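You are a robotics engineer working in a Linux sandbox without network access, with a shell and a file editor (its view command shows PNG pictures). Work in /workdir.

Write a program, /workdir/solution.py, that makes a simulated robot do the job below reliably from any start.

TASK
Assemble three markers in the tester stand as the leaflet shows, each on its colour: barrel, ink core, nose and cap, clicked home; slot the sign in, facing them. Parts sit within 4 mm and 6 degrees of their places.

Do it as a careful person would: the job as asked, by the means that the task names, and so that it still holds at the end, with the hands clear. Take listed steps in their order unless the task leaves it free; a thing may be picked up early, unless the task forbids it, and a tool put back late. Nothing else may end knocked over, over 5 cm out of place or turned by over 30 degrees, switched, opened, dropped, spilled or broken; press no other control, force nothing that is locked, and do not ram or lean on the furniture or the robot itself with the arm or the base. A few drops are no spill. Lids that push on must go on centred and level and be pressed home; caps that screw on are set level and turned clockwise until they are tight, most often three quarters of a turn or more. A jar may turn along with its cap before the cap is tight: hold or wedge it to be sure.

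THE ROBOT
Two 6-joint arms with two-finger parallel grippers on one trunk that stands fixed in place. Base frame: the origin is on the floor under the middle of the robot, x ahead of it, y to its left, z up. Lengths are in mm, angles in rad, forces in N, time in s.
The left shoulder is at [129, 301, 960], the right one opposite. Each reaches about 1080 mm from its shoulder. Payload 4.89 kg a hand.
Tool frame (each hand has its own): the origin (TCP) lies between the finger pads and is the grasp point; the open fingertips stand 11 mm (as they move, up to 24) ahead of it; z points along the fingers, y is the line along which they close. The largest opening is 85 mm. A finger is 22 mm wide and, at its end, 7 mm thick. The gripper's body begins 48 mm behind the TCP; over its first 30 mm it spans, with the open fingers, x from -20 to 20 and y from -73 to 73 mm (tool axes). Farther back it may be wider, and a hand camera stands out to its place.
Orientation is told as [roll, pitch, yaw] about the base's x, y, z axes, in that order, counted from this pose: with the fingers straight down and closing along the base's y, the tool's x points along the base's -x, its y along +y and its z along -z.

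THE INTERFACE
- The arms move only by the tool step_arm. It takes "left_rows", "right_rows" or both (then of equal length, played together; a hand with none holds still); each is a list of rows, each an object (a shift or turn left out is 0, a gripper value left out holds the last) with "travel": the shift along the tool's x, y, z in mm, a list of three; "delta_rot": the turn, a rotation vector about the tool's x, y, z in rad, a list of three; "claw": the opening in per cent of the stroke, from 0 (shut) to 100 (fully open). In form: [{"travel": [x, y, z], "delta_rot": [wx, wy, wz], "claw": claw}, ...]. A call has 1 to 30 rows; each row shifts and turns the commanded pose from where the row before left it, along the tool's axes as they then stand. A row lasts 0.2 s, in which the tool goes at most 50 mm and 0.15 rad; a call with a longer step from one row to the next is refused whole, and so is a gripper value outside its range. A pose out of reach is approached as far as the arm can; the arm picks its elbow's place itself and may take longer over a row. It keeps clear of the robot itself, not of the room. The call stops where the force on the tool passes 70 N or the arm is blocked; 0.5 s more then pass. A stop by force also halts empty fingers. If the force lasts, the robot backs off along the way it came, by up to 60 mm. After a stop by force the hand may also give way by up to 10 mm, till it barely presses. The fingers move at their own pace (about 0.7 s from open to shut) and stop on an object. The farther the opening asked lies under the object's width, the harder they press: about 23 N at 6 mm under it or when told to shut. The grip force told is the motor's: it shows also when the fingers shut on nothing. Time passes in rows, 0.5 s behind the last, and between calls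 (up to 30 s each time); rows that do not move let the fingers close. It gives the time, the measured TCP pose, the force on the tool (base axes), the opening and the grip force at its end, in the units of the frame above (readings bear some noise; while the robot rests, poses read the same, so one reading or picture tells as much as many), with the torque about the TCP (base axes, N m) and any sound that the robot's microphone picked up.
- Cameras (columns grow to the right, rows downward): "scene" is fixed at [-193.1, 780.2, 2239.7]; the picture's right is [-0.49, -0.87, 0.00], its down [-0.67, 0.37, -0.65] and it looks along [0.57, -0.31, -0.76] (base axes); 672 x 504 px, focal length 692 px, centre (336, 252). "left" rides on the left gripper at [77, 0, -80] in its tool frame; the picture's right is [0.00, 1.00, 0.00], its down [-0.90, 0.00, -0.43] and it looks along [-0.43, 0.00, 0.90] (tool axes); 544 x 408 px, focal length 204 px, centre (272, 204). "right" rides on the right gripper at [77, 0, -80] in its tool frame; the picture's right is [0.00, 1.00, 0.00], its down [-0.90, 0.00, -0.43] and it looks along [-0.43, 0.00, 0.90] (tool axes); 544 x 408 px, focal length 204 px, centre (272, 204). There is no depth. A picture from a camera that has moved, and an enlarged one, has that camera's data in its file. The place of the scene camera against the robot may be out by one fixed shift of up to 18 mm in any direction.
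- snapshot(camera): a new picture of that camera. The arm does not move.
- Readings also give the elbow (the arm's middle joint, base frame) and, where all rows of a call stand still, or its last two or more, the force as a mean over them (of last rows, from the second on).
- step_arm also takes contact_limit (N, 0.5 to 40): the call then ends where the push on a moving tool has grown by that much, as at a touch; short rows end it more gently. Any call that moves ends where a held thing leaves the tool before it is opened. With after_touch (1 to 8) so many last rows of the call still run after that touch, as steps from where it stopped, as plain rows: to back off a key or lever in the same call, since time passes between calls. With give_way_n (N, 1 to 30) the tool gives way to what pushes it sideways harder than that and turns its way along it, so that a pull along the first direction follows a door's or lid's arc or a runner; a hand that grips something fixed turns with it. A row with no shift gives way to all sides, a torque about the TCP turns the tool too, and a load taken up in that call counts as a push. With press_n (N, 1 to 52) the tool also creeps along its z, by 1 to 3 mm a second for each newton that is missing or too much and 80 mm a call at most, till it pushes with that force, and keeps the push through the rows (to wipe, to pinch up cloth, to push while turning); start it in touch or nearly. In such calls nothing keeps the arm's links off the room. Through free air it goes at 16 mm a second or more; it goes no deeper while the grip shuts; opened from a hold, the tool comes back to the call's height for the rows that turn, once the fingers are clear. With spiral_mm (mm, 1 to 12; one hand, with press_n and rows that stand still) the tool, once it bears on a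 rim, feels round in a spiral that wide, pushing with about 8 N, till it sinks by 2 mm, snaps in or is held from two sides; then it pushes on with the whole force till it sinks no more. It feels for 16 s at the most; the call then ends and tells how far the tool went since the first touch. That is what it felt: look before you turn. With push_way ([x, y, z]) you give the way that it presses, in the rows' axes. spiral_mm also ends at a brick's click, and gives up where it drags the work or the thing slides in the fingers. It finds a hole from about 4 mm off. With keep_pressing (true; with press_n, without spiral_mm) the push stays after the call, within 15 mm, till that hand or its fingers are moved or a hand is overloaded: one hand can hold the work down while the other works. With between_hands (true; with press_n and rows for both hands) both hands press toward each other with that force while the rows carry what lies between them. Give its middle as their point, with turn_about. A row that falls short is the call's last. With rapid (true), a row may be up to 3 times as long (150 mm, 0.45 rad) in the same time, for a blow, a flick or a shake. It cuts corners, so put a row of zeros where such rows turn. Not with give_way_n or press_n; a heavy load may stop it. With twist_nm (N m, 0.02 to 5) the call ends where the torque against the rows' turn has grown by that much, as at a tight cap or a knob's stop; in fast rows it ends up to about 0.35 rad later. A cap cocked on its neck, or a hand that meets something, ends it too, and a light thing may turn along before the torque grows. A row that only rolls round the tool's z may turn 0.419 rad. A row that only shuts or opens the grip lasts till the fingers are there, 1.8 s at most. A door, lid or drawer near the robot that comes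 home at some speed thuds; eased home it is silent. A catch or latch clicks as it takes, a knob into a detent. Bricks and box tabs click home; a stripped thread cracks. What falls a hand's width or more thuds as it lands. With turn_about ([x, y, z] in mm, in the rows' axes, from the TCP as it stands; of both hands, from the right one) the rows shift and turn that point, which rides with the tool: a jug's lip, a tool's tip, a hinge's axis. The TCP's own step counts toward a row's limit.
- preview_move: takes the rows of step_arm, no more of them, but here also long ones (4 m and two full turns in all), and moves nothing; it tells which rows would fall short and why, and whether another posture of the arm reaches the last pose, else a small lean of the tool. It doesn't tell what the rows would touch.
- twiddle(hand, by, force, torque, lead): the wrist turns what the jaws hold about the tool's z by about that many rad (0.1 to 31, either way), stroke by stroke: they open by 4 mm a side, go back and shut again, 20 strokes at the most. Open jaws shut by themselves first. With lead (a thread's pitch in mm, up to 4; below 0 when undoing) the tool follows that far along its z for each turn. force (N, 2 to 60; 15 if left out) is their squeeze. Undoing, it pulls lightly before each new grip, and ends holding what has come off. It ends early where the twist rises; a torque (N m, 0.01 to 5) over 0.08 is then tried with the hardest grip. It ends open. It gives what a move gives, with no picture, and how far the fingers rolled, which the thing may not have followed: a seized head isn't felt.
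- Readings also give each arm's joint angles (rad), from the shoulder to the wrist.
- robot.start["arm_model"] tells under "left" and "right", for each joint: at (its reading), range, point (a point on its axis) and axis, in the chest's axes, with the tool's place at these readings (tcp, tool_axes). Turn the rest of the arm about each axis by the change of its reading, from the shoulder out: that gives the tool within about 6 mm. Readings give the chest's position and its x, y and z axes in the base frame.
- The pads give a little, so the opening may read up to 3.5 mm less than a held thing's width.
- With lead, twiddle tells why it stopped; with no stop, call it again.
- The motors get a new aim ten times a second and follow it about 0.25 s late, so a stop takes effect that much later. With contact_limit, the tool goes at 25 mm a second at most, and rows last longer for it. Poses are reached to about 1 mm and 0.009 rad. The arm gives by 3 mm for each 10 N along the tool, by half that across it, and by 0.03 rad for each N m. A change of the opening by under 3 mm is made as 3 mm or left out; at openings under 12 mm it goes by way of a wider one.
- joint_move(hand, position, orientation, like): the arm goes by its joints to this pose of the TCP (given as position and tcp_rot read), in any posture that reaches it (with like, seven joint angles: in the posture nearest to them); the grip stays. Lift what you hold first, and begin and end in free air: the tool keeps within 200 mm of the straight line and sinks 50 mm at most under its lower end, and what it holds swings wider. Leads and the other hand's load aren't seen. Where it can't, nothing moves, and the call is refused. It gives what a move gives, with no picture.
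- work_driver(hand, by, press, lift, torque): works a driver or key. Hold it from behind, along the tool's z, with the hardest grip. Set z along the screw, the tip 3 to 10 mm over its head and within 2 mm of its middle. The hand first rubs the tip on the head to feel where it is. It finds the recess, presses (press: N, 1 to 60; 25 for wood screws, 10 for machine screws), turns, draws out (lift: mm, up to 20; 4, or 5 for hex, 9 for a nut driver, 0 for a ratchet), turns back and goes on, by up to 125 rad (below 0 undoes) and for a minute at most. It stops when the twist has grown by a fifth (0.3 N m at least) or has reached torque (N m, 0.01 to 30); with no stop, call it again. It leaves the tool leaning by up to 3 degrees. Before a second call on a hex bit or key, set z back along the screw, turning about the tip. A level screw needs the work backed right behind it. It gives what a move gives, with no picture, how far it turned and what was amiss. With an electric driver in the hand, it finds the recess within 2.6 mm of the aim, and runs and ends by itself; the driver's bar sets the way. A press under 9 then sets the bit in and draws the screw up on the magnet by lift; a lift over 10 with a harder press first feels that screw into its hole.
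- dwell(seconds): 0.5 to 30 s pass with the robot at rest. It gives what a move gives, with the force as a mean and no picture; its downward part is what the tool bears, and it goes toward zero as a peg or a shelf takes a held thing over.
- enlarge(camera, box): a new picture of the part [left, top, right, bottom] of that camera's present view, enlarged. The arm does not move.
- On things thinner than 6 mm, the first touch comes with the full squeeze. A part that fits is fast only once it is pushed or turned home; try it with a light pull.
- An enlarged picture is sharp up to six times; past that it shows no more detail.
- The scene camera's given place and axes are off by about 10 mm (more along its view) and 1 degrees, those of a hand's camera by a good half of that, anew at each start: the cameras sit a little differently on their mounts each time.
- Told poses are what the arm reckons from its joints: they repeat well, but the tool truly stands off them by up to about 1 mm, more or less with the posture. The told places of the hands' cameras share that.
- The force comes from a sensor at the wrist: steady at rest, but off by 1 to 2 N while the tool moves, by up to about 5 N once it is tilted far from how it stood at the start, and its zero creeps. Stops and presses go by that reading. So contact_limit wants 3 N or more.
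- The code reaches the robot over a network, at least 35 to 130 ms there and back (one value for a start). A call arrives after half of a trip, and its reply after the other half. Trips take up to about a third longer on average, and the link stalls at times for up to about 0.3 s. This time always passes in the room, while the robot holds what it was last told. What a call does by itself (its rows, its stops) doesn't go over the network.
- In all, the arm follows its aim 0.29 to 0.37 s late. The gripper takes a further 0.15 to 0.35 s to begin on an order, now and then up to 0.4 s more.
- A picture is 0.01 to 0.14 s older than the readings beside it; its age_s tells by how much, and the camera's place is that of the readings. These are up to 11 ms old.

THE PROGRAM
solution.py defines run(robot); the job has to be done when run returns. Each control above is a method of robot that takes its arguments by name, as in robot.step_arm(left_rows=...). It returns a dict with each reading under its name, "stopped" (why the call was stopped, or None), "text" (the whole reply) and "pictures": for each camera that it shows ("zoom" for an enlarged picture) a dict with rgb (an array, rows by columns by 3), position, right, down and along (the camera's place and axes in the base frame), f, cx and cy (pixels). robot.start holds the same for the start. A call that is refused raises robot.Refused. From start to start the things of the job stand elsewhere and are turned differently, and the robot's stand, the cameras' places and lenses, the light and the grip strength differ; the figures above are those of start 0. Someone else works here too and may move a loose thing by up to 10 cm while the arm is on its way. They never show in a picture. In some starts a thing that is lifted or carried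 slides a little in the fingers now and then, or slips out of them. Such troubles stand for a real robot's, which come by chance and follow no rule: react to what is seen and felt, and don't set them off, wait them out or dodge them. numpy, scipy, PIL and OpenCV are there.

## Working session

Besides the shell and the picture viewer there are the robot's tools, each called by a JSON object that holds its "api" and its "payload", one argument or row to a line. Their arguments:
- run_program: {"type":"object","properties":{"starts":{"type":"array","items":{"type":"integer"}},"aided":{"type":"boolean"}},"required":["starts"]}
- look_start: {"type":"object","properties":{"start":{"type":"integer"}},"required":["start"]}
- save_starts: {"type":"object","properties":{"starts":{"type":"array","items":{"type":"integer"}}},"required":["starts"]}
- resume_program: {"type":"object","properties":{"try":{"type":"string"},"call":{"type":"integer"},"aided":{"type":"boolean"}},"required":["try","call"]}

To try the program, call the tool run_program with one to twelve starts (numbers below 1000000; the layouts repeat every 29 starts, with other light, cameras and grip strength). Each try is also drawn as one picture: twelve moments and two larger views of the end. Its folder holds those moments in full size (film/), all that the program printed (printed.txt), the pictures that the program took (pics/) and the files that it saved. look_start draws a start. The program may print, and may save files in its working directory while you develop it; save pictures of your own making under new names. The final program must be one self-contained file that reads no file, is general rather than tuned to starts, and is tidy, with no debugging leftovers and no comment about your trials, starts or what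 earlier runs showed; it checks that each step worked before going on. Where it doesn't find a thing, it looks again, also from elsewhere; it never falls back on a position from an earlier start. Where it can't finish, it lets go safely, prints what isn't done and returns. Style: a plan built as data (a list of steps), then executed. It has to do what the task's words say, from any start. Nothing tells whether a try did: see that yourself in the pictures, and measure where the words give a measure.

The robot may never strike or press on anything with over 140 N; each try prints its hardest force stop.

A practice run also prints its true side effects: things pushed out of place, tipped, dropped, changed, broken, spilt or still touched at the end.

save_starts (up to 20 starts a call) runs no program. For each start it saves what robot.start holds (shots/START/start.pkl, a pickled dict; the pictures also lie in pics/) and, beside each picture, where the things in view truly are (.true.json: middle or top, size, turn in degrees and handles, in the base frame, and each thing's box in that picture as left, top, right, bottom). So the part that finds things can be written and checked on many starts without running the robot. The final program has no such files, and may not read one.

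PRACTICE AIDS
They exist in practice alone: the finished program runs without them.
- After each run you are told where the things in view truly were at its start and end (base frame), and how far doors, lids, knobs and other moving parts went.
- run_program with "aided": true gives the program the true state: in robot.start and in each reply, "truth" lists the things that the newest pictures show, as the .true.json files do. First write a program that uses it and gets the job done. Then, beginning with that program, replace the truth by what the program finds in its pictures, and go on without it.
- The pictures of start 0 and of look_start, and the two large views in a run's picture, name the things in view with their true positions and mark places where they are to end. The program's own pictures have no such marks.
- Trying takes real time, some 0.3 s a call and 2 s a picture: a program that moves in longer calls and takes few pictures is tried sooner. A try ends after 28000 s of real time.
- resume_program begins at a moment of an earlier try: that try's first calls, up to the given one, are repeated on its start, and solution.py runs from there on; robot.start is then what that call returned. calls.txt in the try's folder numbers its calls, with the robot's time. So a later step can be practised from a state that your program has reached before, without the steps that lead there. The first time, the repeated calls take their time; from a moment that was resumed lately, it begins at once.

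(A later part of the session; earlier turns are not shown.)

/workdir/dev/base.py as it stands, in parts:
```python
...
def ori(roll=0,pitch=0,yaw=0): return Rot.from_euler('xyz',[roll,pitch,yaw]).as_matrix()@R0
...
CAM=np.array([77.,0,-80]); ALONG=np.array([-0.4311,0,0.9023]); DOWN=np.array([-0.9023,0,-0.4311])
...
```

```bash
cd /workdir; d=$(ls -d runs/* | tail -1); python3 -c "
import pickle
prev=None
for i,l in enumerate(pickle.load(open('$d/log.pkl','rb'))):
    if l[3]!=prev: print(i,*l)
    prev=l[3]
"
```

```text
0 [0.25, 0, 0] [845.5, 300.2, 899.9] [0.0, 0.0, 0.0] [-0.017, 0.808, 0.0, 1.051, 1.859, 1.571, -0.017]
4 [0.25, 0, 0] [844.1, 300.5, 899.9] [0.0, 0.0, 0.0] [-0.019, 0.805, 0.0, 1.058, 1.862, 1.571, -0.017]
5 [0.25, 0, 0] [844.1, 300.4, 899.8] [0.0, 0.0, 0.0] [-0.019, 0.805, 0.0, 1.058, 1.861, 1.571, -0.017]
7 [0.25, 0, 0] [844.1, 300.4, 899.8] [0.0, 0.0, 0.0] [-0.019, 0.805, 0.0, 1.058, 1.862, 1.571, -0.017]
9 [0.25, 0, 0] [844.1, 300.4, 899.8] [0.0, 0.0, 0.0] [-0.019, 0.805, 0.0, 1.058, 1.861, 1.571, -0.017]
11 [0.25, 0, 0] [843.0, 299.8, 900.1] [0.0, 0.0, 0.0] [-0.017, 0.803, 0.0, 1.061, 1.862, 1.571, -0.017]
15 [0.25, 0, 0] [842.4, 300.8, 900.2] [0.0, 0.0, 0.0] [-0.019, 0.801, 0.0, 1.065, 1.864, 1.571, -0.019]
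17 [0.25, 0, 0] [841.9, 300.2, 900.2] [0.0, 0.0, 0.0] [-0.017, 0.799, 0.0, 1.068, 1.866, 1.571, -0.017]
23 [0.25, 0, 0] [840.4, 300.7, 899.9] [0.0, 0.0, 0.0] [-0.019, 0.796, 0.0, 1.073, 1.869, 1.571, -0.017]
27 [0, 0.25, 0] [841.0, 300.7, 900.0] [0.0, 0.0, 0.0] [-0.019, 0.798, 0.0, 1.07, 1.868, 1.571, -0.019]
29 [0, 0.25, 0] [840.8, 301.8, 899.9] [0.0, 0.0, 0.0] [-0.021, 0.796, 0.0, 1.073, 1.869, 1.571, -0.019]
35 [0, 0.25, 0] [840.2, 302.6, 900.1] [0.0, 0.0, 0.0] [-0.021, 0.794, 0.0, 1.077, 1.869, 1.571, -0.021]
37 [0, 0.25, 0] [841.0, 303.2, 900.0] [0.0, 0.0, 0.0] [-0.023, 0.796, 0.0, 1.073, 1.868, 1.571, -0.021]
41 [0, 0.25, 0] [840.5, 304.0, 900.0] [0.0, 0.0, 0.0] [-0.023, 0.794, 0.0, 1.075, 1.869, 1.571, -0.023]
46 [0, 0.25, 0] [840.9, 305.3, 900.1] [0.0, 0.0, 0.0] [-0.024, 0.796, 0.0, 1.075, 1.869, 1.571, -0.024]
47 [0, 0.25, 0] [840.9, 305.3, 900.2] [0.0, 0.0, 0.0] [-0.024, 0.794, 0.0, 1.075, 1.869, 1.571, -0.024]
52 [-0.25, 0, 0] [842.4, 304.9, 900.0] [0.0, 0.0, 0.0] [-0.024, 0.799, 0.0, 1.068, 1.866, 1.571, -0.024]
58 [-0.25, 0, 0] [843.2, 305.6, 900.1] [0.0, 0.0, 0.0] [-0.024, 0.801, 0.0, 1.065, 1.864, 1.571, -0.024]
```

```bash
cd /workdir; python3 - <<'EOF'
import pickle, numpy as np
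exec(open('dev/base.py').read())
M=np.c_[[0,1,0],DOWN,ALONG]
for s in range(0,14):
    r=pickle.load(open(f'shots/{s}/start.pkl','rb'))
    o=[]
    for h in ['left','right']:
        p=r['pictures'][h];R=ori(*r[h+'_tcp_rot']); C=np.c_[p['right'],p['down'],p['along']]
        am=r['arm_model'][h]
        o+=[p['position']-r[h+'_position']-R@CAM, Rot.from_matrix(C@M.T@R.T).as_rotvec()*1000, np.array(am['tcp'])+r['chest position']-r[h+'_position']]
    print(s,*o)
cal=pickle.load(open('runs/005_start0/cal.pkl','rb'))
for r,p,z in cal:
    R=ori(*r['left_tcp_rot']); C=np.c_[p['right'],p['down'],p['along']]
    print(p['position']-r['left_position']-R@CAM, Rot.from_matrix(C@M.T@R.T).as_rotvec()*1000, z['position']-p['position'])
EOF
```

```text
0 [ 0.8  -0.15 -1.3 ] [-0.89 -0.   -1.09] [-0.  -0.1  0.2] [-0.2   0.08 -0.1 ] [-0.53 -0.45 -0.22] [-0.2 -0.1  0. ]
1 [ 1.14 -0.78 -3.77] [-0.84 -0.31  1.08] [ 0.1 -0.1  0. ] [ 0.24  0.   -0.45] [-0.6  -1.46  1.49] [ 0.2  0.  -0.3]
2 [-0.8  -0.26 -2.1 ] [ 2.3  -0.67 -0.4 ] [0.  0.  0.2] [-0.1  0.3 -0.1] [ 1.39 -1.7   0.1 ] [0.1 0.1 0. ]
3 [-0.4 -0.6 -1.4] [0.22 1.43 0.68] [0.2 0.  0.3] [ 0.38 -0.5   0.38] [1.   0.87 1.12] [ 0.2 -0.3  0.1]
4 [-0.86  0.55 -1.65] [-1.28  0.37  0.4 ] [-0.1 -0.1  0. ] [-0.  -0.4  0. ] [-0.56  0.04  0.81] [ 0.  -0.1  0. ]
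5 [-0.24 -0.45 -1.55] [-0.7   2.8  -0.32] [-0.1 -0.2  0.1] [ 0.16 -0.2   0.25] [-0.32  3.12  0.71] [ 0.  -0.2  0.1]
6 [-0.1  0.7 -2. ] [-0.65  0.67  0.31] [ 0.2  0.  -0.1] [-0.14 -0.42  0.15] [-1.05  0.43  0.61] [0.1 0.  0.1]
7 [-0.92  0.35 -1.91] [-0.73  0.78 -1.8 ] [-0.1  0.2  0.1] [ 0.5 -0.1  0.2] [-0.33  1.56 -0.45] [-0.1  0.1  0. ]
8 [ 0.6  -0.45 -1.4 ] [ 0.18 -0.98 -1.18] [ 0.3 -0.3 -0.1] [ 0.26  0.3  -0.05] [ 0.25 -0.24 -0.67] [ 0.2  0.  -0.1]
9 [ 0.6 -0.4 -1.2] [-0.6   0.31 -1.5 ] [ 0.  -0.1  0.1] [ 0.2   0.56 -0.1 ] [-1.54  0.32 -1.37] [ 0.  -0.1  0. ]
10 [-0.1   0.65 -1.8 ] [ 0.67  2.91 -0.38] [ 0.4 -0.3  0.1] [ 0.26 -0.14  0.15] [0.18 3.79 0.81] [ 0.2 -0.2 -0.1]
11 [ 0.7 -0.3 -1.3] [ 0.54  1.12 -0.03] [ 0.  -0.2 -0.2] [ 0.18  0.05 -0.02] [0.48 1.   0.58] [ 0.2 -0.2 -0.1]
12 [-0.6  0.  -1.8] [-0.11  1.79 -1.13] [ 0.1 -0.1 -0.2] [ 0.  -0.3  0.2] [ 0.25  1.25 -1.11] [-0.1  0.  -0. ]
13 [-0.4 -0.8 -1.7] [-1.72 -0.22 -0.29] [0.1 0.1 0.1] [ 0.1  -0.04  0.1 ] [-0.68 -1.12 -0.01] [-0.1  0.   0.1]
[ 0.9  -0.05 -1.5 ] [-0.46 -0.09 -1.12] [0. 0. 0.]
[ 0.84 -0.04 -1.75] [-0.79 -1.24 -0.64] [0.1 0.  0. ]
[ 0.38 -0.29 -1.6 ] [-1.54 -0.72 -0.33] [0. 0. 0.]
[ 0.76 -0.17 -1.5 ] [-2.32 -1.01 -0.47] [0. 0. 0.]
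[ 0.76 -0.36 -1.61] [-0.8  -0.49  0.14] [0. 0. 0.]
[ 1.18 -0.26 -1.53] [ 0.63 -1.25 -0.48] [0. 0. 0.]
[ 0.96 -0.22 -1.65] [-0.76  0.39 -0.82] [0. 0. 0.]
[ 0.82 -0.34 -1.78] [-0.97 -0.08 -0.43] [0. 0. 0.]
[ 0.72 -0.22 -1.85] [-0.45 -1.46 -0.52] [0. 0. 0.]
[ 0.7  -0.06 -1.54] [-0.48 -0.4  -1.25] [0.  0.1 0. ]
[ 0.7  -0.25 -1.61] [-0.97 -0.35 -0.01] [0. 0. 0.]
[ 0.84 -0.06 -1.45] [-0.23 -1.11 -0.39] [0. 0. 0.]
[ 0.6  -0.44 -1.7 ] [-1.    0.31 -1.14] [ 0.   0.  -0.1]
[ 0.7  -0.29 -1.6 ] [-0.69  0.4   0.46] [0. 0. 0.]
[ 0.8  -0.39 -1.7 ] [-0.67  0.23  0.52] [0. 0. 0.]
[ 0.86  0.14 -1.63] [ 0.14 -0.77 -1.24] [0. 0. 0.]
```

```bash
cd /workdir; python3 - <<'EOF'
import pickle, numpy as np
exec(open('dev/base.py').read())
M=np.c_[[0,1,0],DOWN,ALONG]
cal=pickle.load(open('runs/005_start0/cal.pkl','rb'))
for r,p,z in cal:
    R=ori(*r['left_tcp_rot']); C=R@M
    z['position']=np.array(r['left_position'])+R@CAM; z['right'],z['down'],z['along']=C.T
pickle.dump(cal,open('/tmp/cal_tcp.pkl','wb'))
EOF
cp dev/x_cal.npy /tmp/x.npy; python3 dev/cal1.py /tmp/cal_tcp.pkl; cp /tmp/x.npy dev/x_cal.npy
```

```text
[0, 1, 2, 3, 4, 5, 6, 7, 8, 9, 10, 11, 12, 13, 14, 15] [] rms 0.207 
  t [-3.2  -2.22  6.4 ] deg [-0.23  0.05  0.12] f,k -0.0084 0.0016 [843.79 358.63 843.86 300.6  843.92 242.6  793.55  17.15  12.05]
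[0, 1, 2, 3, 4, 5, 6, 7, 8, 9, 10, 11, 12, 13, 14, 15] [7] rms 0.211 
  t [-3.23 -2.17  6.43] deg [-0.22  0.06  0.13] f,k -0.0075 -276.9811 [843.8  358.65 843.85 300.61 843.91 242.58 793.57  17.16  12.05]
[0, 1, 2, 3, 4, 5, 6, 7, 8, 9, 10, 11, 12, 13, 14, 15] [6, 7] rms 0.222 
  t [-3.23 -2.03  8.05] deg [-0.18  0.06  0.13] f,k -14.1249 -429.7453 [843.78 358.58 843.84 300.6  843.9  242.66 793.6   17.14  12.04]
[0, 1, 2, 3, 4, 5, 6, 7, 8, 9, 10] [6, 7] rms 0.159 
  t [-3.22 -2.44  7.7 ] deg [-0.29  0.06  0.19] f,k -325.8756 117.8789 [843.84 358.71 843.82 300.61 843.81 242.55 793.59  17.16  12.09]
[0, 1, 3, 5, 6, 8, 9] [6, 7] rms 0.156 
  t [-3.06 -2.46  8.16] deg [-0.29  0.02  0.18] f,k -55.3586 -54.5044 [843.75 358.57 843.76 300.6  843.77 242.66 793.58  17.13  12.05]
[0, 1, 3, 5, 6] [6, 7] rms 0.140 
  t [-3.17 -2.52  8.33] deg [-0.28  0.05  0.12] f,k -131.8222 -96.7072 [843.66 358.61 843.74 300.63 843.83 242.66 793.34  17.14  12.05]
0 [-0.14 -0.12] 17.09  [-0.12 -0.09] 17.03  [-0.03 -0.09] 17.23
1 [-0.28  0.05] 17.07  [-0.3   0.05] 17.03  [-0.25  0.01] 17.23
2 [ 0.05 -0.13] 17.12  [ 0.01 -0.05] 17.02  [0.02 0.03] 17.16
3 [-0.08  0.12] 17.17  [-0.06  0.08] 17.05  [-0.03  0.09] 17.19
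4 [0.2  0.18] 17.06  [0.15 0.21] 17.03  [0.16 0.21] 17.30
5 [-0.08 -0.12] 17.04  [-0.09 -0.06] 17.03  [-0.03 -0.12] 17.31
6 [-0.16  0.14] 17.17  [-0.16  0.15] 17.09  [-0.04  0.09] 17.35
7 [-0.03 -0.05] 17.07  [-0.04  0.02] 17.01  [-0.01  0.02] 17.21
8 [-0.01 -0.02] 17.15  [-0.02 -0.05] 17.04  [ 0.04 -0.07] 17.22
9 [ 0.14 -0.19] 17.07  [ 0.16 -0.17] 17.03  [ 0.23 -0.22] 17.31
10 [ 0.13 -0.03] 17.08  [0.09 0.06] 17.02  [0.11 0.1 ] 17.24
11 [-0.19 -0.04] 17.10  [-0.2  -0.03] 17.05  [-0.1  -0.11] 17.39
12 [0.09 0.38] 17.21  [0.06 0.34] 17.08  [0.19 0.3 ] 17.35
13 [0.27 0.14] 17.08  [0.19 0.19] 17.01  [0.17 0.18] 17.22
14 [ 0.14 -0.05] 17.18  [-0.01 -0.05] 17.09  [ 0.02 -0.08] 17.43
15 [-0.24 -0.69] 17.13  [-0.23 -0.61] 17.04  [-0.14 -0.55] 17.24
```

```bash
cd /workdir; cat > dev/base.py <<'EOF'
import numpy as np, pickle, time
from scipy.spatial.transform import Rotation as Rot
np.set_printoptions(precision=2, suppress=True, linewidth=160)
R0=np.diag([-1.,1.,-1.])
def ori(roll=0,pitch=0,yaw=0): return Rot.from_euler('xyz',[roll,pitch,yaw]).as_matrix()@R0
STD=('time_s','left_','right_','chest','left joints','right joints')
class Arm:
    def __init__(s,robot,hand):
        s.r=robot; s.h=hand; s.take(robot.start); s.sync()
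    def sync(s): s.cp=s.p.copy(); s.cR=s.R.copy()
    def take(s,r):
        s.last=r
        s.p=np.array(r[s.h+'_position'],float); s.R=ori(*r[s.h+'_tcp_rot'])
        s.F=np.array(r[s.h+'_wrist_force']); s.w=r[s.h+'_grip_width']
        return r
    def rows(s,p,R=None,step=40,turn=0.13,claw=None,hold=0):
        R=s.cR if R is None else R
        d=np.array(p,float)-s.cp; w=Rot.from_matrix(s.cR.T@R).as_rotvec()
        n=int(max(1,np.ceil(np.linalg.norm(d)/step),np.ceil(np.linalg.norm(w)/turn)))
        out=[];Rc=s.cR
        for i in range(n):
            row={'travel':(Rc.T@d/n).tolist(),'delta_rot':(w/n).tolist()}
            if claw is not None: row['claw']=claw/0.85
            out.append(row); Rc=Rc@Rot.from_rotvec(w/n).as_matrix()
        return out+[{'travel':[0,0,0]}]*hold
    def step(s,rows,tag='',quiet=False,**k):
        r=s.take(s.r.step_arm(**{s.h+'_rows':rows},**k))
        for row in rows:
            s.cp=s.cp+s.cR@np.array(row.get('travel',[0,0,0])); s.cR=s.cR@Rot.from_rotvec(row.get('delta_rot',[0,0,0])).as_matrix()
        extra=[l for l in r['text'].split('\n') if not l.startswith(STD)]
        if not quiet or extra: print(tag,'t',r['time_s'],'p',s.p,'e',s.p-s.cp,r[s.h+'_tcp_rot'],'F',s.F,'w',s.w,r[s.h+'_grip_force'],extra)
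        if r['stopped'] or 'press_n' in k: s.cp=s.p.copy()
        return r
    def go(s,p,R=None,step=40,turn=0.13,claw=None,hold=0,**k):
        rows=s.rows(p,R,step,turn,claw,hold)
        for i in range(0,len(rows),30): r=s.step(rows[i:i+30],**k)
        return r
    def fine(s,p,R=None,tol=0.5,**k):
        s.go(p,R,hold=2,quiet=True,**k)
        for i in range(5):
            e=np.array(p)-s.p
            if np.abs(e[:2]).max()<tol: break
            s.go(s.cp+e*0.8,hold=2,quiet=True)
        print('fine',i,s.p-p,s.p-s.cp)
    def grip(s,mm,**k): return s.step([{'claw':mm/0.85}],**k)
def proj(pic,P):
    d=np.asarray(P,float)-pic['position']; z=d@pic['along']
    return np.stack([pic['cx']+pic['f']*(d@pic['right'])/z,pic['cy']+pic['f']*(d@pic['down'])/z],-1)
CAM=np.array([77.,0,-80]); ALONG=np.array([-0.4311,0,0.9023]); DOWN=np.array([-0.9023,0,-0.4311])
def zoom_at(robot,A,P,z):
    pic=dict(position=A.p+A.R@CAM,along=A.R@ALONG,down=A.R@DOWN,right=A.R[:,1],f=204.3,cx=272,cy=204)
    u,v=proj(pic,P); w,h=544/z,408/z
    l=int(np.clip(u-w/2,0,544-w)); t=int(np.clip(v-h/2,0,408-h))
    return robot.enlarge(camera=A.h,box=[l,t,int(l+w),int(t+h)])
def truth(r,name):
    for t in r.get('truth',[]):
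        if t['name']==name: return t
EOF
cat > dev/e4.py <<'EOF'
def run(robot):
    L=Arm(robot,'left'); Rr=Arm(robot,'right')
    Rr.go([450,-450,1100],ori(),quiet=True)
    T={t['name']:t for t in robot.start['truth']}
    H=np.array([845.,300,793])
    def tell(n):
        r=zoom_at(robot,L,L.p+[0,0,-25],3); t=truth(r,n); print('   TRUTH',n,t and (t['centre'],t['tilt'],t['foot_top_z']))
    for name,gz,top,opn,force in [('green marker barrel',82,793,40,15),('green ink core',92,850,35,10),('green marker nose',26,860,40,30),('green jumbo cap',40,885,40,30)]:
        t=T[name]; f=np.array(t['centre'][:2]+[t['foot_top_z'][0]])
        print('==',name)
        L.go([L.cp[0],L.cp[1],1000],ori(),claw=opn,quiet=True)
        L.go([f[0],f[1],1000],quiet=True)
        L.fine(f+[0,0,gz+50])
        L.go(f+[0,0,gz],step=20,hold=1,tag='down')
        L.grip(0,tag='shut'); tell(name)
        L.go(f+[0,0,gz+30],step=10,tag='lift')
        L.go([f[0],f[1],1000],tag='up'); tell(name)
        L.go([H[0],H[1],1000],quiet=True)
        L.fine([H[0],H[1],top+gz+6]); tell(name)
        for k in range(3):
            r=L.go(L.cp-[0,0,45],step=4,contact_limit=4,tag='ins')
            if r['stopped']: break
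        tell(name)
        for F in [6,10,15,20,25,30]:
            if F>force: break
            L.step([{'travel':[0,0,0]}]*5,press_n=F,tag='press%d'%F)
        tell(name)
        L.grip(opn,tag='open')
        L.go(L.cp+[0,0,40],step=20,hold=2,tag='away'); tell(name)
EOF
cat dev/base.py dev/e4.py > solution.py
```

```text
(no output)
```

{"api": "run_program", "payload": {
  "starts": [3],
  "aided": true
}}

```text
start 3: the program ran to its end; ended at 134 s after 103 calls; force stops 0; side effects: jumbo nose blue on the floor; jumbo nose green is still touched; picture: runs/007_start3/film.png
truly, at the start (base frame, mm): red marker barrel middle [820.0, 500.0, 796.0], turned -90.0 degrees; red ink core middle [745.0, 580.0, 800.0], turned -90.0 degrees; green marker barrel middle [670.0, 500.0, 796.0], turned -90.0 degrees; green ink core middle [820.0, 580.0, 800.0], turned -90.0 degrees; blue marker barrel middle [745.0, 500.0, 796.0], turned -90.0 degrees; blue ink core middle [670.0, 580.0, 800.0], turned -90.0 degrees; tester sign middle [896.0, 527.0, 844.0], turned -90.0 degrees; red marker nose middle [820.0, 100.0, 783.0], turned -90.0 degrees; red jumbo cap middle [670.0, 20.0, 782.0], turned -90.0 degrees; green marker nose middle [745.0, 100.0, 783.0], turned -90.0 degrees; green jumbo cap middle [820.0, 20.0, 782.0], turned -90.0 degrees; blue marker nose middle [670.0, 100.0, 783.0], turned -90.0 degrees; blue jumbo cap middle [745.0, 20.0, 782.0], turned -90.0 degrees
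truly, at the end (base frame, mm): red marker barrel middle [822.0, 471.0, 800.0], turned -90.0 degrees; red ink core middle [747.0, 553.0, 801.0], turned -90.0 degrees; green marker barrel middle [846.0, 260.0, 817.0], turned -87.0 degrees; green ink core middle [847.0, 261.0, 825.0], turned -87.0 degrees; blue marker barrel middle [747.0, 471.0, 800.0], turned -90.0 degrees; blue ink core middle [671.0, 550.0, 801.0], turned -90.0 degrees; tester sign middle [909.0, 499.0, 847.0], turned -90.0 degrees; red marker nose middle [774.0, 11.0, 777.0], turned -72.0 degrees; red jumbo cap middle [672.0, -83.0, 751.0], turned -174.0 degrees; green marker nose middle [846.0, 262.0, 874.0], turned -115.0 degrees; green jumbo cap middle [785.0, -50.0, 751.0], turned -101.0 degrees; blue marker nose middle [563.0, 358.0, 9.0], turned -60.0 degrees; blue jumbo cap middle [747.0, -93.0, 751.0], turned -132.0 degrees; tester stand middle [865.0, 260.0, 782.0], turned -87.0 degrees; marker kit board middle [788.0, 269.0, 768.0], turned -90.0 degrees; leaflet middle [1095.0, 26.0, 873.0], turned -81.0 degrees
42.0, 886.0])
== green jumbo cap
fine 1 [-0.4 -0.2 -3.1] [ -1.68  -0.92 -16.06]
down t 107.4 p [818.1  18.6 785.3] e [ -1.9  -1.4 -15.7] [0.0, -0.002, 0.0] F [-0.2  0.2  0.4] w 41.0 0.1 []
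shut t 108.9 p [818.5  20.9 785.8] e [ -1.5   0.9 -15.2] [0.003, -0.002, 0.002] F [-1.5  6.1  0.6] w 11.7 34.8 []
   TRUTH green jumbo cap ([785.0, -50.0, 751.0], 90, [737.0, 766.0])
lift t 110.2 p [817.5  21.7 807.9] e [ -2.5   1.7 -23.1] [0.002, 0.006, 0.002] F [  0.    5.3 -11.2] w 11.7 35.1 []
up t 112.0 p [817.9  19.2 984.2] e [ -2.1  -0.8 -15.8] [0.0, -0.002, 0.0] F [ 0.  -0.5  0. ] w 0.0 22.6 ['heard: thud, thud', 'stopped in row 5 (left hand): the held thing left the tool; the commanded pose is now the measured one']
   TRUTH green jumbo cap ([785.0, -50.0, 751.0], 90, [736.0, 765.0])
 t 114.3 p [ 845.3  300.2 1000.8] e [0.3 0.2 0.8] [-0.004, -0.002, 0.0] F [-0.2  0.5 -0.3] w 0.0 23.3 ['heard: thud, thud']
fine 0 [0.3 0.1 0.1] [0.3 0.1 0.1]
   TRUTH green jumbo cap ([785.0, -50.0, 751.0], 90, [737.0, 764.0])
ins t 118.8 p [845.  299.9 885.2] e [ 0.  -0.1 -0.8] [0.0, -0.002, 0.0] F [-0.2  1.   0.7] w 0.0 23.6 []
ins t 119.9 p [845.4 300.4 884.4] e [ 0.4  0.4 43.4] [0.0, -0.002, 0.0] F [-0.3  1.2  1.1] w 0.0 23.9 ["stopped in row 3 (left hand): the force on the tool changed by as much as was asked; the commanded pose now lies on the row's line, as far along as the tool got"]
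   TRUTH green jumbo cap ([785.0, -50.0, 751.0], 90, [737.0, 764.0])
press6 t 121.6 p [845.4 300.2 884.1] e [ 0.  -0.2 -0.3] [-0.002, -0.005, 0.0] F [-0.4  1.9  5.8] w 0.0 23.9 []
press10 t 123.2 p [845.7 300.1 883.3] e [ 0.3 -0.1 -0.8] [-0.003, -0.007, 0.0] F [-0.4  2.3  9.2] w 0.0 23.4 []
press15 t 124.9 p [845.7 300.2 876.9] e [ 0.   0.1 -6.4] [-0.009, -0.007, 0.0] F [-0.5  0.9 13.2] w 0.0 23.2 []
press20 t 126.5 p [846.1 300.2 875.4] e [ 0.4  0.  -1.5] [-0.013, -0.012, 0.0] F [-1.3  2.8 20.5] w 0.0 23.7 ['heard: snap']
press25 t 128.1 p [846.3 300.5 875.1] e [ 0.2  0.3 -0.3] [-0.017, -0.016, 0.0] F [-0.9  2.2 25.7] w 0.0 23.5 []
press30 t 129.8 p [847.1 300.6 874.7] e [ 0.8  0.1 -0.4] [-0.021, -0.018, 0.002] F [-1.2  2.7 31. ] w 0.0 23.4 []
   TRUTH green jumbo cap ([785.0, -50.0, 751.0], 90, [737.0, 764.0])
open t 132.4 p [848.  301.8 875.5] e [0.9 1.2 0.8] [-0.025, -0.019, 0.0] F [-1.9  3.  -1.5] w 39.8 0.1 []
away t 133.9 p [844.6 299.5 898.6] e [ -2.5  -1.1 -16.1] [-0.002, -0.005, 0.0] F [-0.4  0.5 -0.4] w 40.2 0.0 []
   TRUTH green jumbo cap ([785.0, -50.0, 751.0], 90, [737.0, 764.0])
```

```bash
cd /workdir; d=$(ls -d runs/* | tail -1); cat $d/printed.txt | cut -c1-330
```

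```text
== green marker barrel
fine 0 [ 0.4  0.2 -0.3] [ 0.4  0.2 -0.3]
down t 11.1 p [670.  499.8 834.7] e [ 0.  -0.2 -0.3] [0.002, -0.001, 0.0] F [0.2 0.5 0.4] w 40.6 0.0 []
shut t 12.6 p [670.  499.8 834.9] e [ 0.  -0.2 -0.1] [0.002, -0.001, 0.0] F [0.3 0.8 0.7] w 20.7 34.5 []
   TRUTH green marker barrel ([670.0, 500.0, 796.0], 0, [753.0, 839.0])
lift t 14.1 p [669.9 500.2 864.6] e [-0.1  0.2 -0.4] [0.002, -0.001, 0.0] F [-0.2  0.4 -0.7] w 20.7 34.5 []
up t 15.5 p [ 669.7  500.  1001. ] e [-0.3  0.   1. ] [0.0, 0.0, 0.0] F [-0.5  0.  -0.7] w 20.7 34.7 []
   TRUTH green marker barrel ([670.0, 500.0, 962.0], 0, [919.0, 1005.0])
fine 0 [0.4 0.2 0.2] [0.4 0.2 0.2]
   TRUTH green marker barrel ([845.0, 300.0, 842.0], 0, [799.0, 886.0])
ins t 22.3 p [845.  300.3 844.8] e [0.  0.3 8.8] [0.0, 0.0, 0.0] F [-0.3  0.3  0.6] w 20.7 34.7 ["stopped in row 12 (left hand): the force on the tool changed by as much as was asked; the commanded pose now lies on the row's line, as far along as the tool got"]
   TRUTH green marker barrel ([845.0, 300.0, 806.0], 0, [763.0, 849.0])
press6 t 24.0 p [845.  300.3 844.7] e [ 0.   0.  -0.1] [0.0, 0.0, 0.0] F [-1.5  0.7  5.9] w 20.7 34.4 []
press10 t 25.6 p [845.1 300.3 844.7] e [0.1 0.  0. ] [0.0, 0.0, 0.0] F [-2.4  0.8  9.2] w 20.7 35.3 []
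press15 t 27.3 p [845.2 300.3 844.6] e [ 0.1  0.  -0.1] [0.0, 0.0, 0.0] F [-3.8  0.9 15.1] w 20.7 34.5 []
   TRUTH green marker barrel ([845.0, 300.0, 806.0], 0, [763.0, 849.0])
open t 29.0 p [845.2 300.  843.8] e [ 0.  -0.3 -0.8] [0.0, 0.0, 0.0] F [0.  0.5 0.2] w 39.8 0.1 []
away t 30.4 p [845.1 300.1 877. ] e [-0.1 -0.2 -7.6] [0.0, 0.0, 0.0] F [ 0.3 -0.1 -0.5] w 40.2 0.1 []
   TRUTH green marker barrel ([845.0, 300.0, 806.0], 0, [763.0, 849.0])
== green ink core
fine 4 [0.7 0.  0. ] [ 0.14  0.16 -7.44]
down t 43.2 p [819.3 580.7 837.8] e [-0.7  0.7 -7.2] [0.0, 0.0, 0.0] F [-0.4  0.4 -0.1] w 34.7 0.0 []
shut t 44.5 p [819.3 580.6 837.9] e [-0.7  0.6 -7.1] [0.0, 0.0, 0.0] F [-0.3  0.6  0.3] w 12.5 34.9 []
   TRUTH green ink core ([820.0, 580.0, 800.0], 0, [753.0, 847.0])
lift t 45.8 p [819.2 580.6 867.2] e [-0.8  0.6 -7.8] [0.0, 0.0, 0.0] F [-0.3 -0.2 -0.1] w 12.5 35.3 []
up t 47.2 p [819.2 580.9 992.1] e [-0.8  0.9 -7.9] [0.0, 0.0, 0.0] F [ 0.2 -0.3 -0.1] w 12.5 35.1 []
   TRUTH green ink core ([820.0, 580.0, 954.0], 0, [907.0, 1001.0])
fine 0 [-0.2  0.3 -7.8] [-0.2  0.3 -7.8]
   TRUTH green ink core ([845.0, 300.0, 902.0], 0, [855.0, 950.0])
ins t 54.0 p [844.8 300.3 894.8] e [-0.2  0.3 -8.2] [0.0, 0.0, 0.0] F [-0.3  0.4 -0.3] w 12.5 34.5 []
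ins t 56.1 p [844.4 301.  873.6] e [-0.6  1.  15.6] [0.0, 0.0, 0.0] F [0.  0.2 0.7] w 12.5 34.7 ["stopped in row 8 (left hand): the force on the tool changed by as much as was asked; the commanded pose now lies on the row's line, as far along as the tool got"]
   TRUTH green ink core ([845.0, 301.0, 836.0], 0, [789.0, 883.0])
press6 t 57.8 p [844.2 300.5 873.5] e [-0.2 -0.5 -0.1] [0.0, -0.004, 0.0] F [0.  0.8 5.6] w 12.5 34.9 []
press10 t 59.5 p [844.9 300.5 873.3] e [ 0.7  0.  -0.2] [0.0, -0.004, 0.0] F [-1.6  0.7 10.9] w 12.5 34.5 []
   TRUTH green ink core ([846.0, 300.0, 835.0], 0, [788.0, 882.0])
open t 61.2 p [844.9 300.6 872.4] e [ 0.   0.1 -0.9] [0.0, 0.0, 0.0] F [0.  0.5 0.1] w 34.7 0.1 []
away t 62.6 p [844.6 300.6 907.5] e [-0.3  0.1 -5.8] [0.0, 0.0, 0.0] F [-0.2  0.2 -0.2] w 34.7 0.0 []
   TRUTH green ink core ([844.0, 300.0, 814.0], 0, [767.0, 861.0])
== green marker nose
fine 0 [ 0.1  0.  -5.9] [ 0.1 -0.  -5.9]
down t 69.3 p [744.3 100.  781.6] e [-0.7  0.  -5.4] [0.0, 0.0, 0.0] F [ 0.   0.2 -0.2] w 40.2 0.1 []
shut t 70.5 p [744.2 100.4 781.6] e [-0.8  0.4 -5.4] [0.002, 0.0, 0.0] F [-0.2  2.   0.6] w 26.1 34.7 []
   TRUTH green marker nose ([745.0, 100.0, 783.0], 0, [761.0, 805.0])
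lift t 72.0 p [744.4 100.8 809.4] e [-0.6  0.8 -7.6] [0.0, 0.003, 0.002] F [  1.3   2.9 -12. ] w 26.1 35.0 []
up t 73.6 p [744.3 100.6 994.5] e [-0.7  0.6 -5.5] [0.0, 0.0, 0.0] F [-0.1  0.4 -0.4] w 20.7 35.2 []
   TRUTH green marker nose ([745.0, 100.0, 996.0], 1, [974.0, 1019.0])
fine 4 [ 0.2  0.5 -0.1] [ 0.28  0.34 -6.34]
   TRUTH green marker nose ([846.0, 300.0, 894.0], 1, [872.0, 916.0])
ins t 85.6 p [844.5 300.1 869. ] e [-0.42 -0.06 15.76] [0.0, 0.0, 0.0] F [-0.3  0.3  1.4] w 20.7 34.6 ["stopped in row 8 (left hand): the force on the tool changed by as much as was asked; the commanded pose now lies on the row's line, as far along as the tool got"]
   TRUTH green marker nose ([845.0, 299.0, 871.0], 1, [849.0, 893.0])
press6 t 87.3 p [845.  300.1 868.9] e [ 0.5  0.  -0.1] [0.0, -0.002, 0.0] F [-0.6  0.2  5.9] w 20.7 34.5 []
press10 t 89.0 p [845.4 299.9 868.7] e [ 0.4 -0.2 -0.2] [0.0, -0.002, 0.0] F [-1.2  0.4  9.9] w 20.7 34.6 []
press15 t 90.6 p [845.9 300.2 868.5] e [ 0.5  0.3 -0.2] [0.004, -0.003, 0.0] F [-1.7  1.2 14.3] w 20.7 34.3 []
press20 t 92.2 p [846.6 300.4 867.8] e [ 0.7  0.2 -0.7] [0.005, -0.007, 0.0] F [-1.5  1.5 19.1] w 20.7 34.5 []
press25 t 93.9 p [846.1 300.5 866.9] e [-0.5  0.1 -0.9] [0.007, -0.011, 0.0] F [-0.6  1.2 23.6] w 20.7 34.6 []
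press30 t 95.5 p [846.1 300.7 863. ] e [ 0.   0.2 -3.9] [0.007, -0.012, 0.0] F [-3.   2.9 29.4] w 20.7 34.7 []
   TRUTH green marker nose ([849.0, 300.0, 867.0], 7, [844.0, 890.0])
open t 97.7 p [846.9 301.1 863.1] e [0.8 0.4 0.1] [0.005, -0.012, 0.0] F [-0.6  0.5  0.4] w 41.0 0.0 []
away t 99.2 p [844.9 299.7 887.4] e [ -1.2  -1.  -15.6] [0.0, -0.002, 0.0] F [-0.4  0.   0. ] w 41.0 0.2 []
   TRUTH green marker nose ([844.0, 302.0, 864.0], 0, [842.0, 886.0])
== green jumbo cap
fine 1 [-0.4 -0.2 -3.1] [ -1.68  -0.92 -16.06]
down t 107.4 p [818.1  18.6 785.3] e [ -1.9  -1.4 -15.7] [0.0, -0.002, 0.0] F [-0.2  0.2  0.4] w 41.0 0.1 []
shut t 108.9 p [818.5  20.9 785.8] e [ -1.5   0.9 -15.2] [0.003, -0.002, 0.002] F [-1.5  6.1  0.6] w 11.7 34.8 []
   TRUTH green jumbo cap ([785.0, -50.0, 751.0], 90, [737.0, 766.0])
lift t 110.2 p [817.5  21.7 807.9] e [ -2.5   1.7 -23.1] [0.002, 0.006, 0.002] F [  0.    5.3 -11.2] w 11.7 35.1 []
up t 112.0 p [817.9  19.2 984.2] e [ -2.1  -0.8 -15.8] [0.0, -0.002, 0.0] F [ 0.  -0.5  0. ] w 0.0 22.6 ['heard: thud, thud', 'stopped in row 5 (left hand): the held thing left the tool; the commanded pose is now the measured one']
   TRUTH green jumbo cap ([785.0, -50.0, 751.0], 90, [736.0, 765.0])
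 t 114.3 p [ 845.3  300.2 1000.8] e [0.3 0.2 0.8] [-0.004, -0.002, 0.0] F [-0.2  0.5 -0.3] w 0.0 23.3 ['heard: thud, thud']
fine 0 [0.3 0.1 0.1] [0.3 0.1 0.1]
   TRUTH green jumbo cap ([785.0, -50.0, 751.0], 90, [737.0, 764.0])
ins t 118.8 p [845.  299.9 885.2] e [ 0.  -0.1 -0.8] [0.0, -0.002, 0.0] F [-0.2  1.   0.7] w 0.0 23.6 []
ins t 119.9 p [845.4 300.4 884.4] e [ 0.4  0.4 43.4] [0.0, -0.002, 0.0] F [-0.3  1.2  1.1] w 0.0 23.9 ["stopped in row 3 (left hand): the force on the tool changed by as much as was asked; the commanded pose now lies on the row's line, as far along as the tool got"]
   TRUTH green jumbo cap ([785.0, -50.0, 751.0], 90, [737.0, 764.0])
press6 t 121.6 p [845.4 300.2 884.1] e [ 0.  -0.2 -0.3] [-0.002, -0.005, 0.0] F [-0.4  1.9  5.8] w 0.0 23.9 []
press10 t 123.2 p [845.7 300.1 883.3] e [ 0.3 -0.1 -0.8] [-0.003, -0.007, 0.0] F [-0.4  2.3  9.2] w 0.0 23.4 []
press15 t 124.9 p [845.7 300.2 876.9] e [ 0.   0.1 -6.4] [-0.009, -0.007, 0.0] F [-0.5  0.9 13.2] w 0.0 23.2 []
press20 t 126.5 p [846.1 300.2 875.4] e [ 0.4  0.  -1.5] [-0.013, -0.012, 0.0] F [-1.3  2.8 20.5] w 0.0 23.7 ['heard: snap']
press25 t 128.1 p [846.3 300.5 875.1] e [ 0.2  0.3 -0.3] [-0.017, -0.016, 0.0] F [-0.9  2.2 25.7] w 0.0 23.5 []
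press30 t 129.8 p [847.1 300.6 874.7] e [ 0.8  0.1 -0.4] [-0.021, -0.018, 0.002] F [-1.2  2.7 31. ] w 0.0 23.4 []
   TRUTH green jumbo cap ([785.0, -50.0, 751.0], 90, [737.0, 764.0])
open t 132.4 p [848.  301.8 875.5] e [0.9 1.2 0.8] [-0.025, -0.019, 0.0] F [-1.9  3.  -1.5] w 39.8 0.1 []
away t 133.9 p [844.6 299.5 898.6] e [ -2.5  -1.1 -16.1] [-0.002, -0.005, 0.0] F [-0.4  0.5 -0.4] w 40.2 0.0 []
   TRUTH green jumbo cap ([785.0, -50.0, 751.0], 90, [737.0, 764.0])
```

View /workdir/runs/007_start3/film.png

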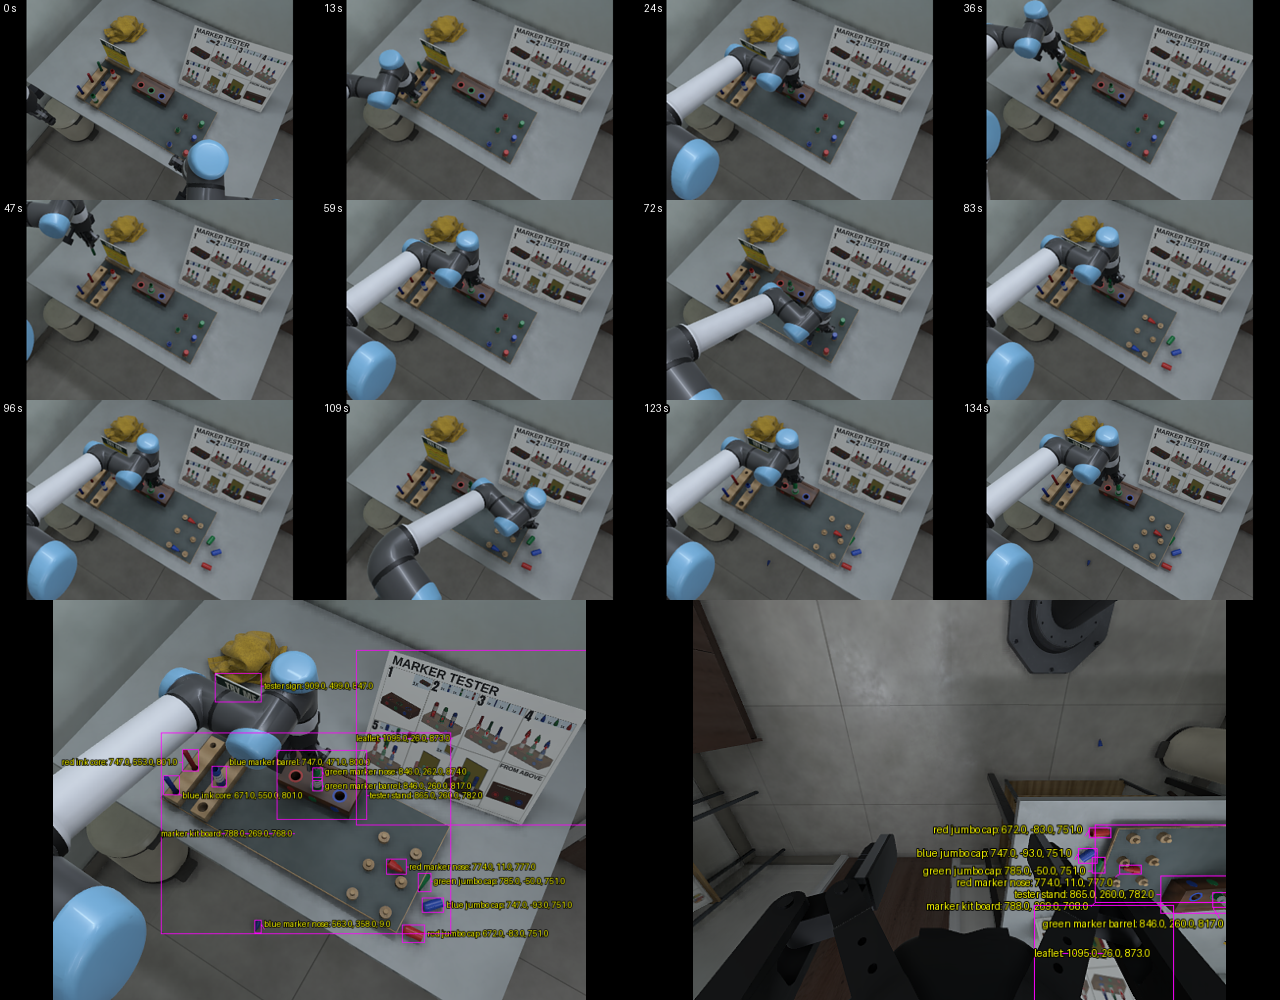

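```bash
cd /workdir; python3 - <<'EOF'
s=open('dev/base.py').read()
s=s.replace("        if r['stopped'] or 'press_n' in k: s.cp=s.p.copy()\n","        if 'press_n' in k: s.cp=s.p+s.cR[:,2]*0.5*k['press_n']\n        elif r['stopped']: s.cp=s.p.copy()\n")
s=s.replace("    def grip(s,mm","""    def away(s,dz,**k):
        s.go(s.p+[0,0,dz],step=20,hold=2,**k)
        if np.abs(s.p-s.cp).max()>1.2: s.cp=s.p.copy()
        if np.linalg.norm(Rot.from_matrix(s.R.T@s.cR).as_rotvec())>0.01: s.cR=s.R.copy()
    def grip(s,mm""")
open('dev/base.py','w').write(s)
EOF
cat > dev/e4.py <<'EOF'
def run(robot):
    L=Arm(robot,'left'); Rr=Arm(robot,'right')
    Rr.go([450,-450,1100],ori(),quiet=True)
    T={t['name']:t for t in robot.start['truth']}
    def tell(n):
        r=zoom_at(robot,L,L.p+[0,0,-25],3); t=truth(r,n); print('   TRUTH',n,t and (t['centre'],t['tilt'],t['foot_top_z']))
    for col,H in [('green',[845.,300]),('red',[845.,358])]:
      for name,gz,top,opn,force in [(col+' marker barrel',82,793,40,25),(col+' ink core',100,850,35,0),(col+' marker nose',27,862,40,25),(col+' jumbo cap',40,886,40,30)]:
        t=T[name]; f=np.array(t['centre'][:2]+[t['foot_top_z'][0]])
        print('==',name)
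        L.go([L.cp[0],L.cp[1],1000],ori(),claw=opn,quiet=True)
        L.go([f[0],f[1],1000],quiet=True)
        L.fine(f+[0,0,gz+50])
        L.fine(f+[0,0,gz],step=20)
        L.grip(0,tag='shut',quiet=True); g=L.p-f; print('g',g,L.w)
        L.go(f+[0,0,gz+30],step=10,quiet=True)
        L.go([f[0],f[1],1000],quiet=True)
        L.go([H[0],H[1],1000],quiet=True)
        L.fine([H[0]+g[0],H[1],top+gz+6]); tell(name)
        r=L.go(L.cp-[0,0,80 if 'core' in name else 45],step=4,contact_limit=4,tag='ins')
        tell(name)
        for F in [6,10,15,20,25,30]:
            if F>force: break
            L.step([{'travel':[0,0,0]}]*5,press_n=F,tag='press%d'%F)
        tell(name)
        L.grip(opn,tag='open',quiet=True)
        L.away(40,tag='away'); tell(name)
    name='tester sign'
    L.go([L.cp[0],L.cp[1],1030],ori(),claw=50,quiet=True)
    L.go([800,527,1030],quiet=True,hold=2); robot.snapshot(camera='left')
    L.go([900,527,1000],ori(0,0,np.pi/2),hold=2); robot.snapshot(camera='left'); zoom_at(robot,L,[900,527,935],3)
    L.go([900,527,1000],ori(0,0,0),hold=2)
    L.go([900,527,1000],ori(0,0,-np.pi/2),hold=2); robot.snapshot(camera='left'); zoom_at(robot,L,[900,527,935],3)
    zoom_at(robot,L,[890,560,770],5)
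EOF
cat dev/base.py dev/e4.py > solution.py
```

```text
(no output)
```

{"api": "run_program", "payload": {
  "starts": [3],
  "aided": true
}}

```text
start 3: the program ran to its end; ended at 306 s after 222 calls; force stops 0; side effects: none; picture: runs/008_start3/film.png
truly, at the start (base frame, mm): red marker barrel middle [820.0, 500.0, 796.0], turned -90.0 degrees; red ink core middle [745.0, 580.0, 800.0], turned -90.0 degrees; green marker barrel middle [670.0, 500.0, 796.0], turned -90.0 degrees; green ink core middle [820.0, 580.0, 800.0], turned -90.0 degrees; blue marker barrel middle [745.0, 500.0, 796.0], turned -90.0 degrees; blue ink core middle [670.0, 580.0, 800.0], turned -90.0 degrees; tester sign middle [896.0, 527.0, 844.0], turned -90.0 degrees; red marker nose middle [820.0, 100.0, 783.0], turned -90.0 degrees; red jumbo cap middle [670.0, 20.0, 782.0], turned -90.0 degrees; green marker nose middle [745.0, 100.0, 783.0], turned -90.0 degrees; green jumbo cap middle [820.0, 20.0, 782.0], turned -90.0 degrees; blue marker nose middle [670.0, 100.0, 783.0], turned -90.0 degrees; blue jumbo cap middle [745.0, 20.0, 782.0], turned -90.0 degrees
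truly, at the end (base frame, mm): red marker barrel middle [844.0, 358.0, 806.0], turned -90.0 degrees; green marker barrel middle [844.0, 300.0, 806.0], turned -90.0 degrees; blue marker barrel middle [745.0, 500.0, 796.0], turned -90.0 degrees; blue ink core middle [670.0, 580.0, 800.0], turned -90.0 degrees; tester sign middle [896.0, 527.0, 844.0], turned -90.0 degrees; red marker nose middle [844.0, 358.0, 863.0], turned -90.0 degrees; red jumbo cap middle [844.0, 358.0, 876.0], turned -90.0 degrees; green marker nose middle [844.0, 300.0, 863.0], turned -90.0 degrees; green jumbo cap middle [844.0, 300.0, 876.0], turned -90.0 degrees; blue marker nose middle [670.0, 100.0, 783.0], turned -90.0 degrees; blue jumbo cap middle [745.0, 20.0, 782.0], turned -90.0 degrees; yellow school t-shirt middle [1104.0, 631.0, 772.0], its own corners (two of the hem, then the upper outer ends) [[1189.0, 645.0, 742.0], [1112.0, 627.0, 741.0], [1056.0, 729.0, 741.0], [1161.0, 557.0, 741.0]], the middle of its top edge [1014.0, 658.0, 742.0], 20% lying open; tester stand middle [863.0, 300.0, 771.0], turned -90.0 degrees; marker kit board middle [785.0, 300.0, 757.0], turned -90.0 degrees
8 []
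press10 t 240.0 p [845.7 357.8 868.1] e [0.3 0.  2.8] [-0.001, -0.003, 0.0] F [-1.2  0.4  9.6] w 21.1 34.6 []
press15 t 241.7 p [845.6 357.7 866.9] e [-0.1 -0.1  3.8] [0.0, -0.003, 0.0] F [-2.8  0.4 14.6] w 21.1 34.8 ['heard: snap']
press20 t 243.3 p [846.1 357.7 866.8] e [0.5 0.  7.4] [0.0, -0.007, 0.0] F [-3.1  0.5 21.3] w 21.1 34.6 []
press25 t 244.9 p [846.2 357.8 865.5] e [0.1 0.1 8.7] [0.0, -0.011, 0.0] F [-1.5 -0.5 21.4] w 21.1 34.3 []
   TRUTH red marker nose ([848.0, 358.0, 862.0], 2, [840.0, 885.0])
away t 248.7 p [845.4 357.5 906. ] e [-1.  -0.4  0. ] [0.002, 0.002, 0.0] F [-0.9  0.5  0.3] w 40.6 0.2 []
   TRUTH red marker nose ([844.0, 357.0, 863.0], 0, [841.0, 885.0])
== red jumbo cap
fine 4 [-0.4 -0.2  0.4] [-0.8  -0.68  0.48]
fine 2 [0.4 0.  0.9] [-0.72 -0.32  0.66]
g [ 0.4  0.  40.9] 22.2
fine 1 [ 0.3 -0.2  0.1] [-0.5  -0.2   0.34]
   TRUTH red jumbo cap ([846.0, 357.0, 912.0], 0, [891.0, 933.0])
ins t 277.2 p [846.1 357.4 897.2] e [-0.1  -0.6  10.44] [0.002, 0.002, 0.0] F [-1.1  0.2  1.9] w 22.2 35.2 ["stopped in row 11 (left hand): the force on the tool changed by as much as was asked; the commanded pose now lies on the row's line, as far along as the tool got"]
   TRUTH red jumbo cap ([846.0, 357.0, 877.0], 0, [856.0, 898.0])
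press6 t 279.1 p [846.2 357.4 896.9] e [ 0.1  0.  -0.3] [0.002, 0.0, 0.0] F [-1.2  0.1  5.8] w 22.2 35.2 []
press10 t 280.7 p [845.6 357.6 896.7] e [-0.6  0.2  2.8] [0.002, -0.002, 0.0] F [-1.  -0.3  9.7] w 22.2 34.9 []
press15 t 282.3 p [846.1 357.6 895.4] e [0.5 0.  3.7] [0.002, 0.0, 0.0] F [-2.7 -0.2 14.6] w 22.2 34.4 ['heard: snap']
press20 t 284.0 p [846.3 357.4 895.2] e [ 0.2 -0.2  7.3] [0.003, -0.003, 0.0] F [-2.3 -0.1 19.6] w 22.2 34.3 []
press25 t 285.6 p [846.4 357.7 894.6] e [0.1 0.3 9.4] [0.002, -0.009, 0.0] F [-0.8 -0.8 22.5] w 22.2 35.0 []
press30 t 287.3 p [847.  357.9 888.1] e [0.6 0.2 6. ] [0.002, -0.011, 0.0] F [-1.3 -0.5 24.1] w 22.2 34.6 []
   TRUTH red jumbo cap ([847.0, 358.0, 875.0], 1, [854.0, 897.0])
away t 291.1 p [845.9 358.1 930. ] e [-1.3  0.   1.4] [-0.003, -0.002, 0.0] F [-0.9  0.1 -0.4] w 40.6 0.1 []
   TRUTH red jumbo cap ([844.0, 358.0, 876.0], 0, [855.0, 897.0])
 t 298.1 p [ 899.8  527.  1000.1] e [-0.2  0.   0.1] [0.004, 0.0, 1.569] F [-0.7  0.   0.1] w 50.3 0.0 []
 t 301.8 p [899.7 527.1 999.9] e [-0.3  0.1 -0.1] [0.002, 0.0, 0.002] F [-0.3 -0.3 -0.3] w 50.3 0.0 []
 t 305.4 p [ 899.5  527.1 1000.4] e [-0.5  0.1  0.4] [-0.002, -0.002, -1.571] F [-0.9 -0.4  0. ] w 50.3 0.0 []
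```

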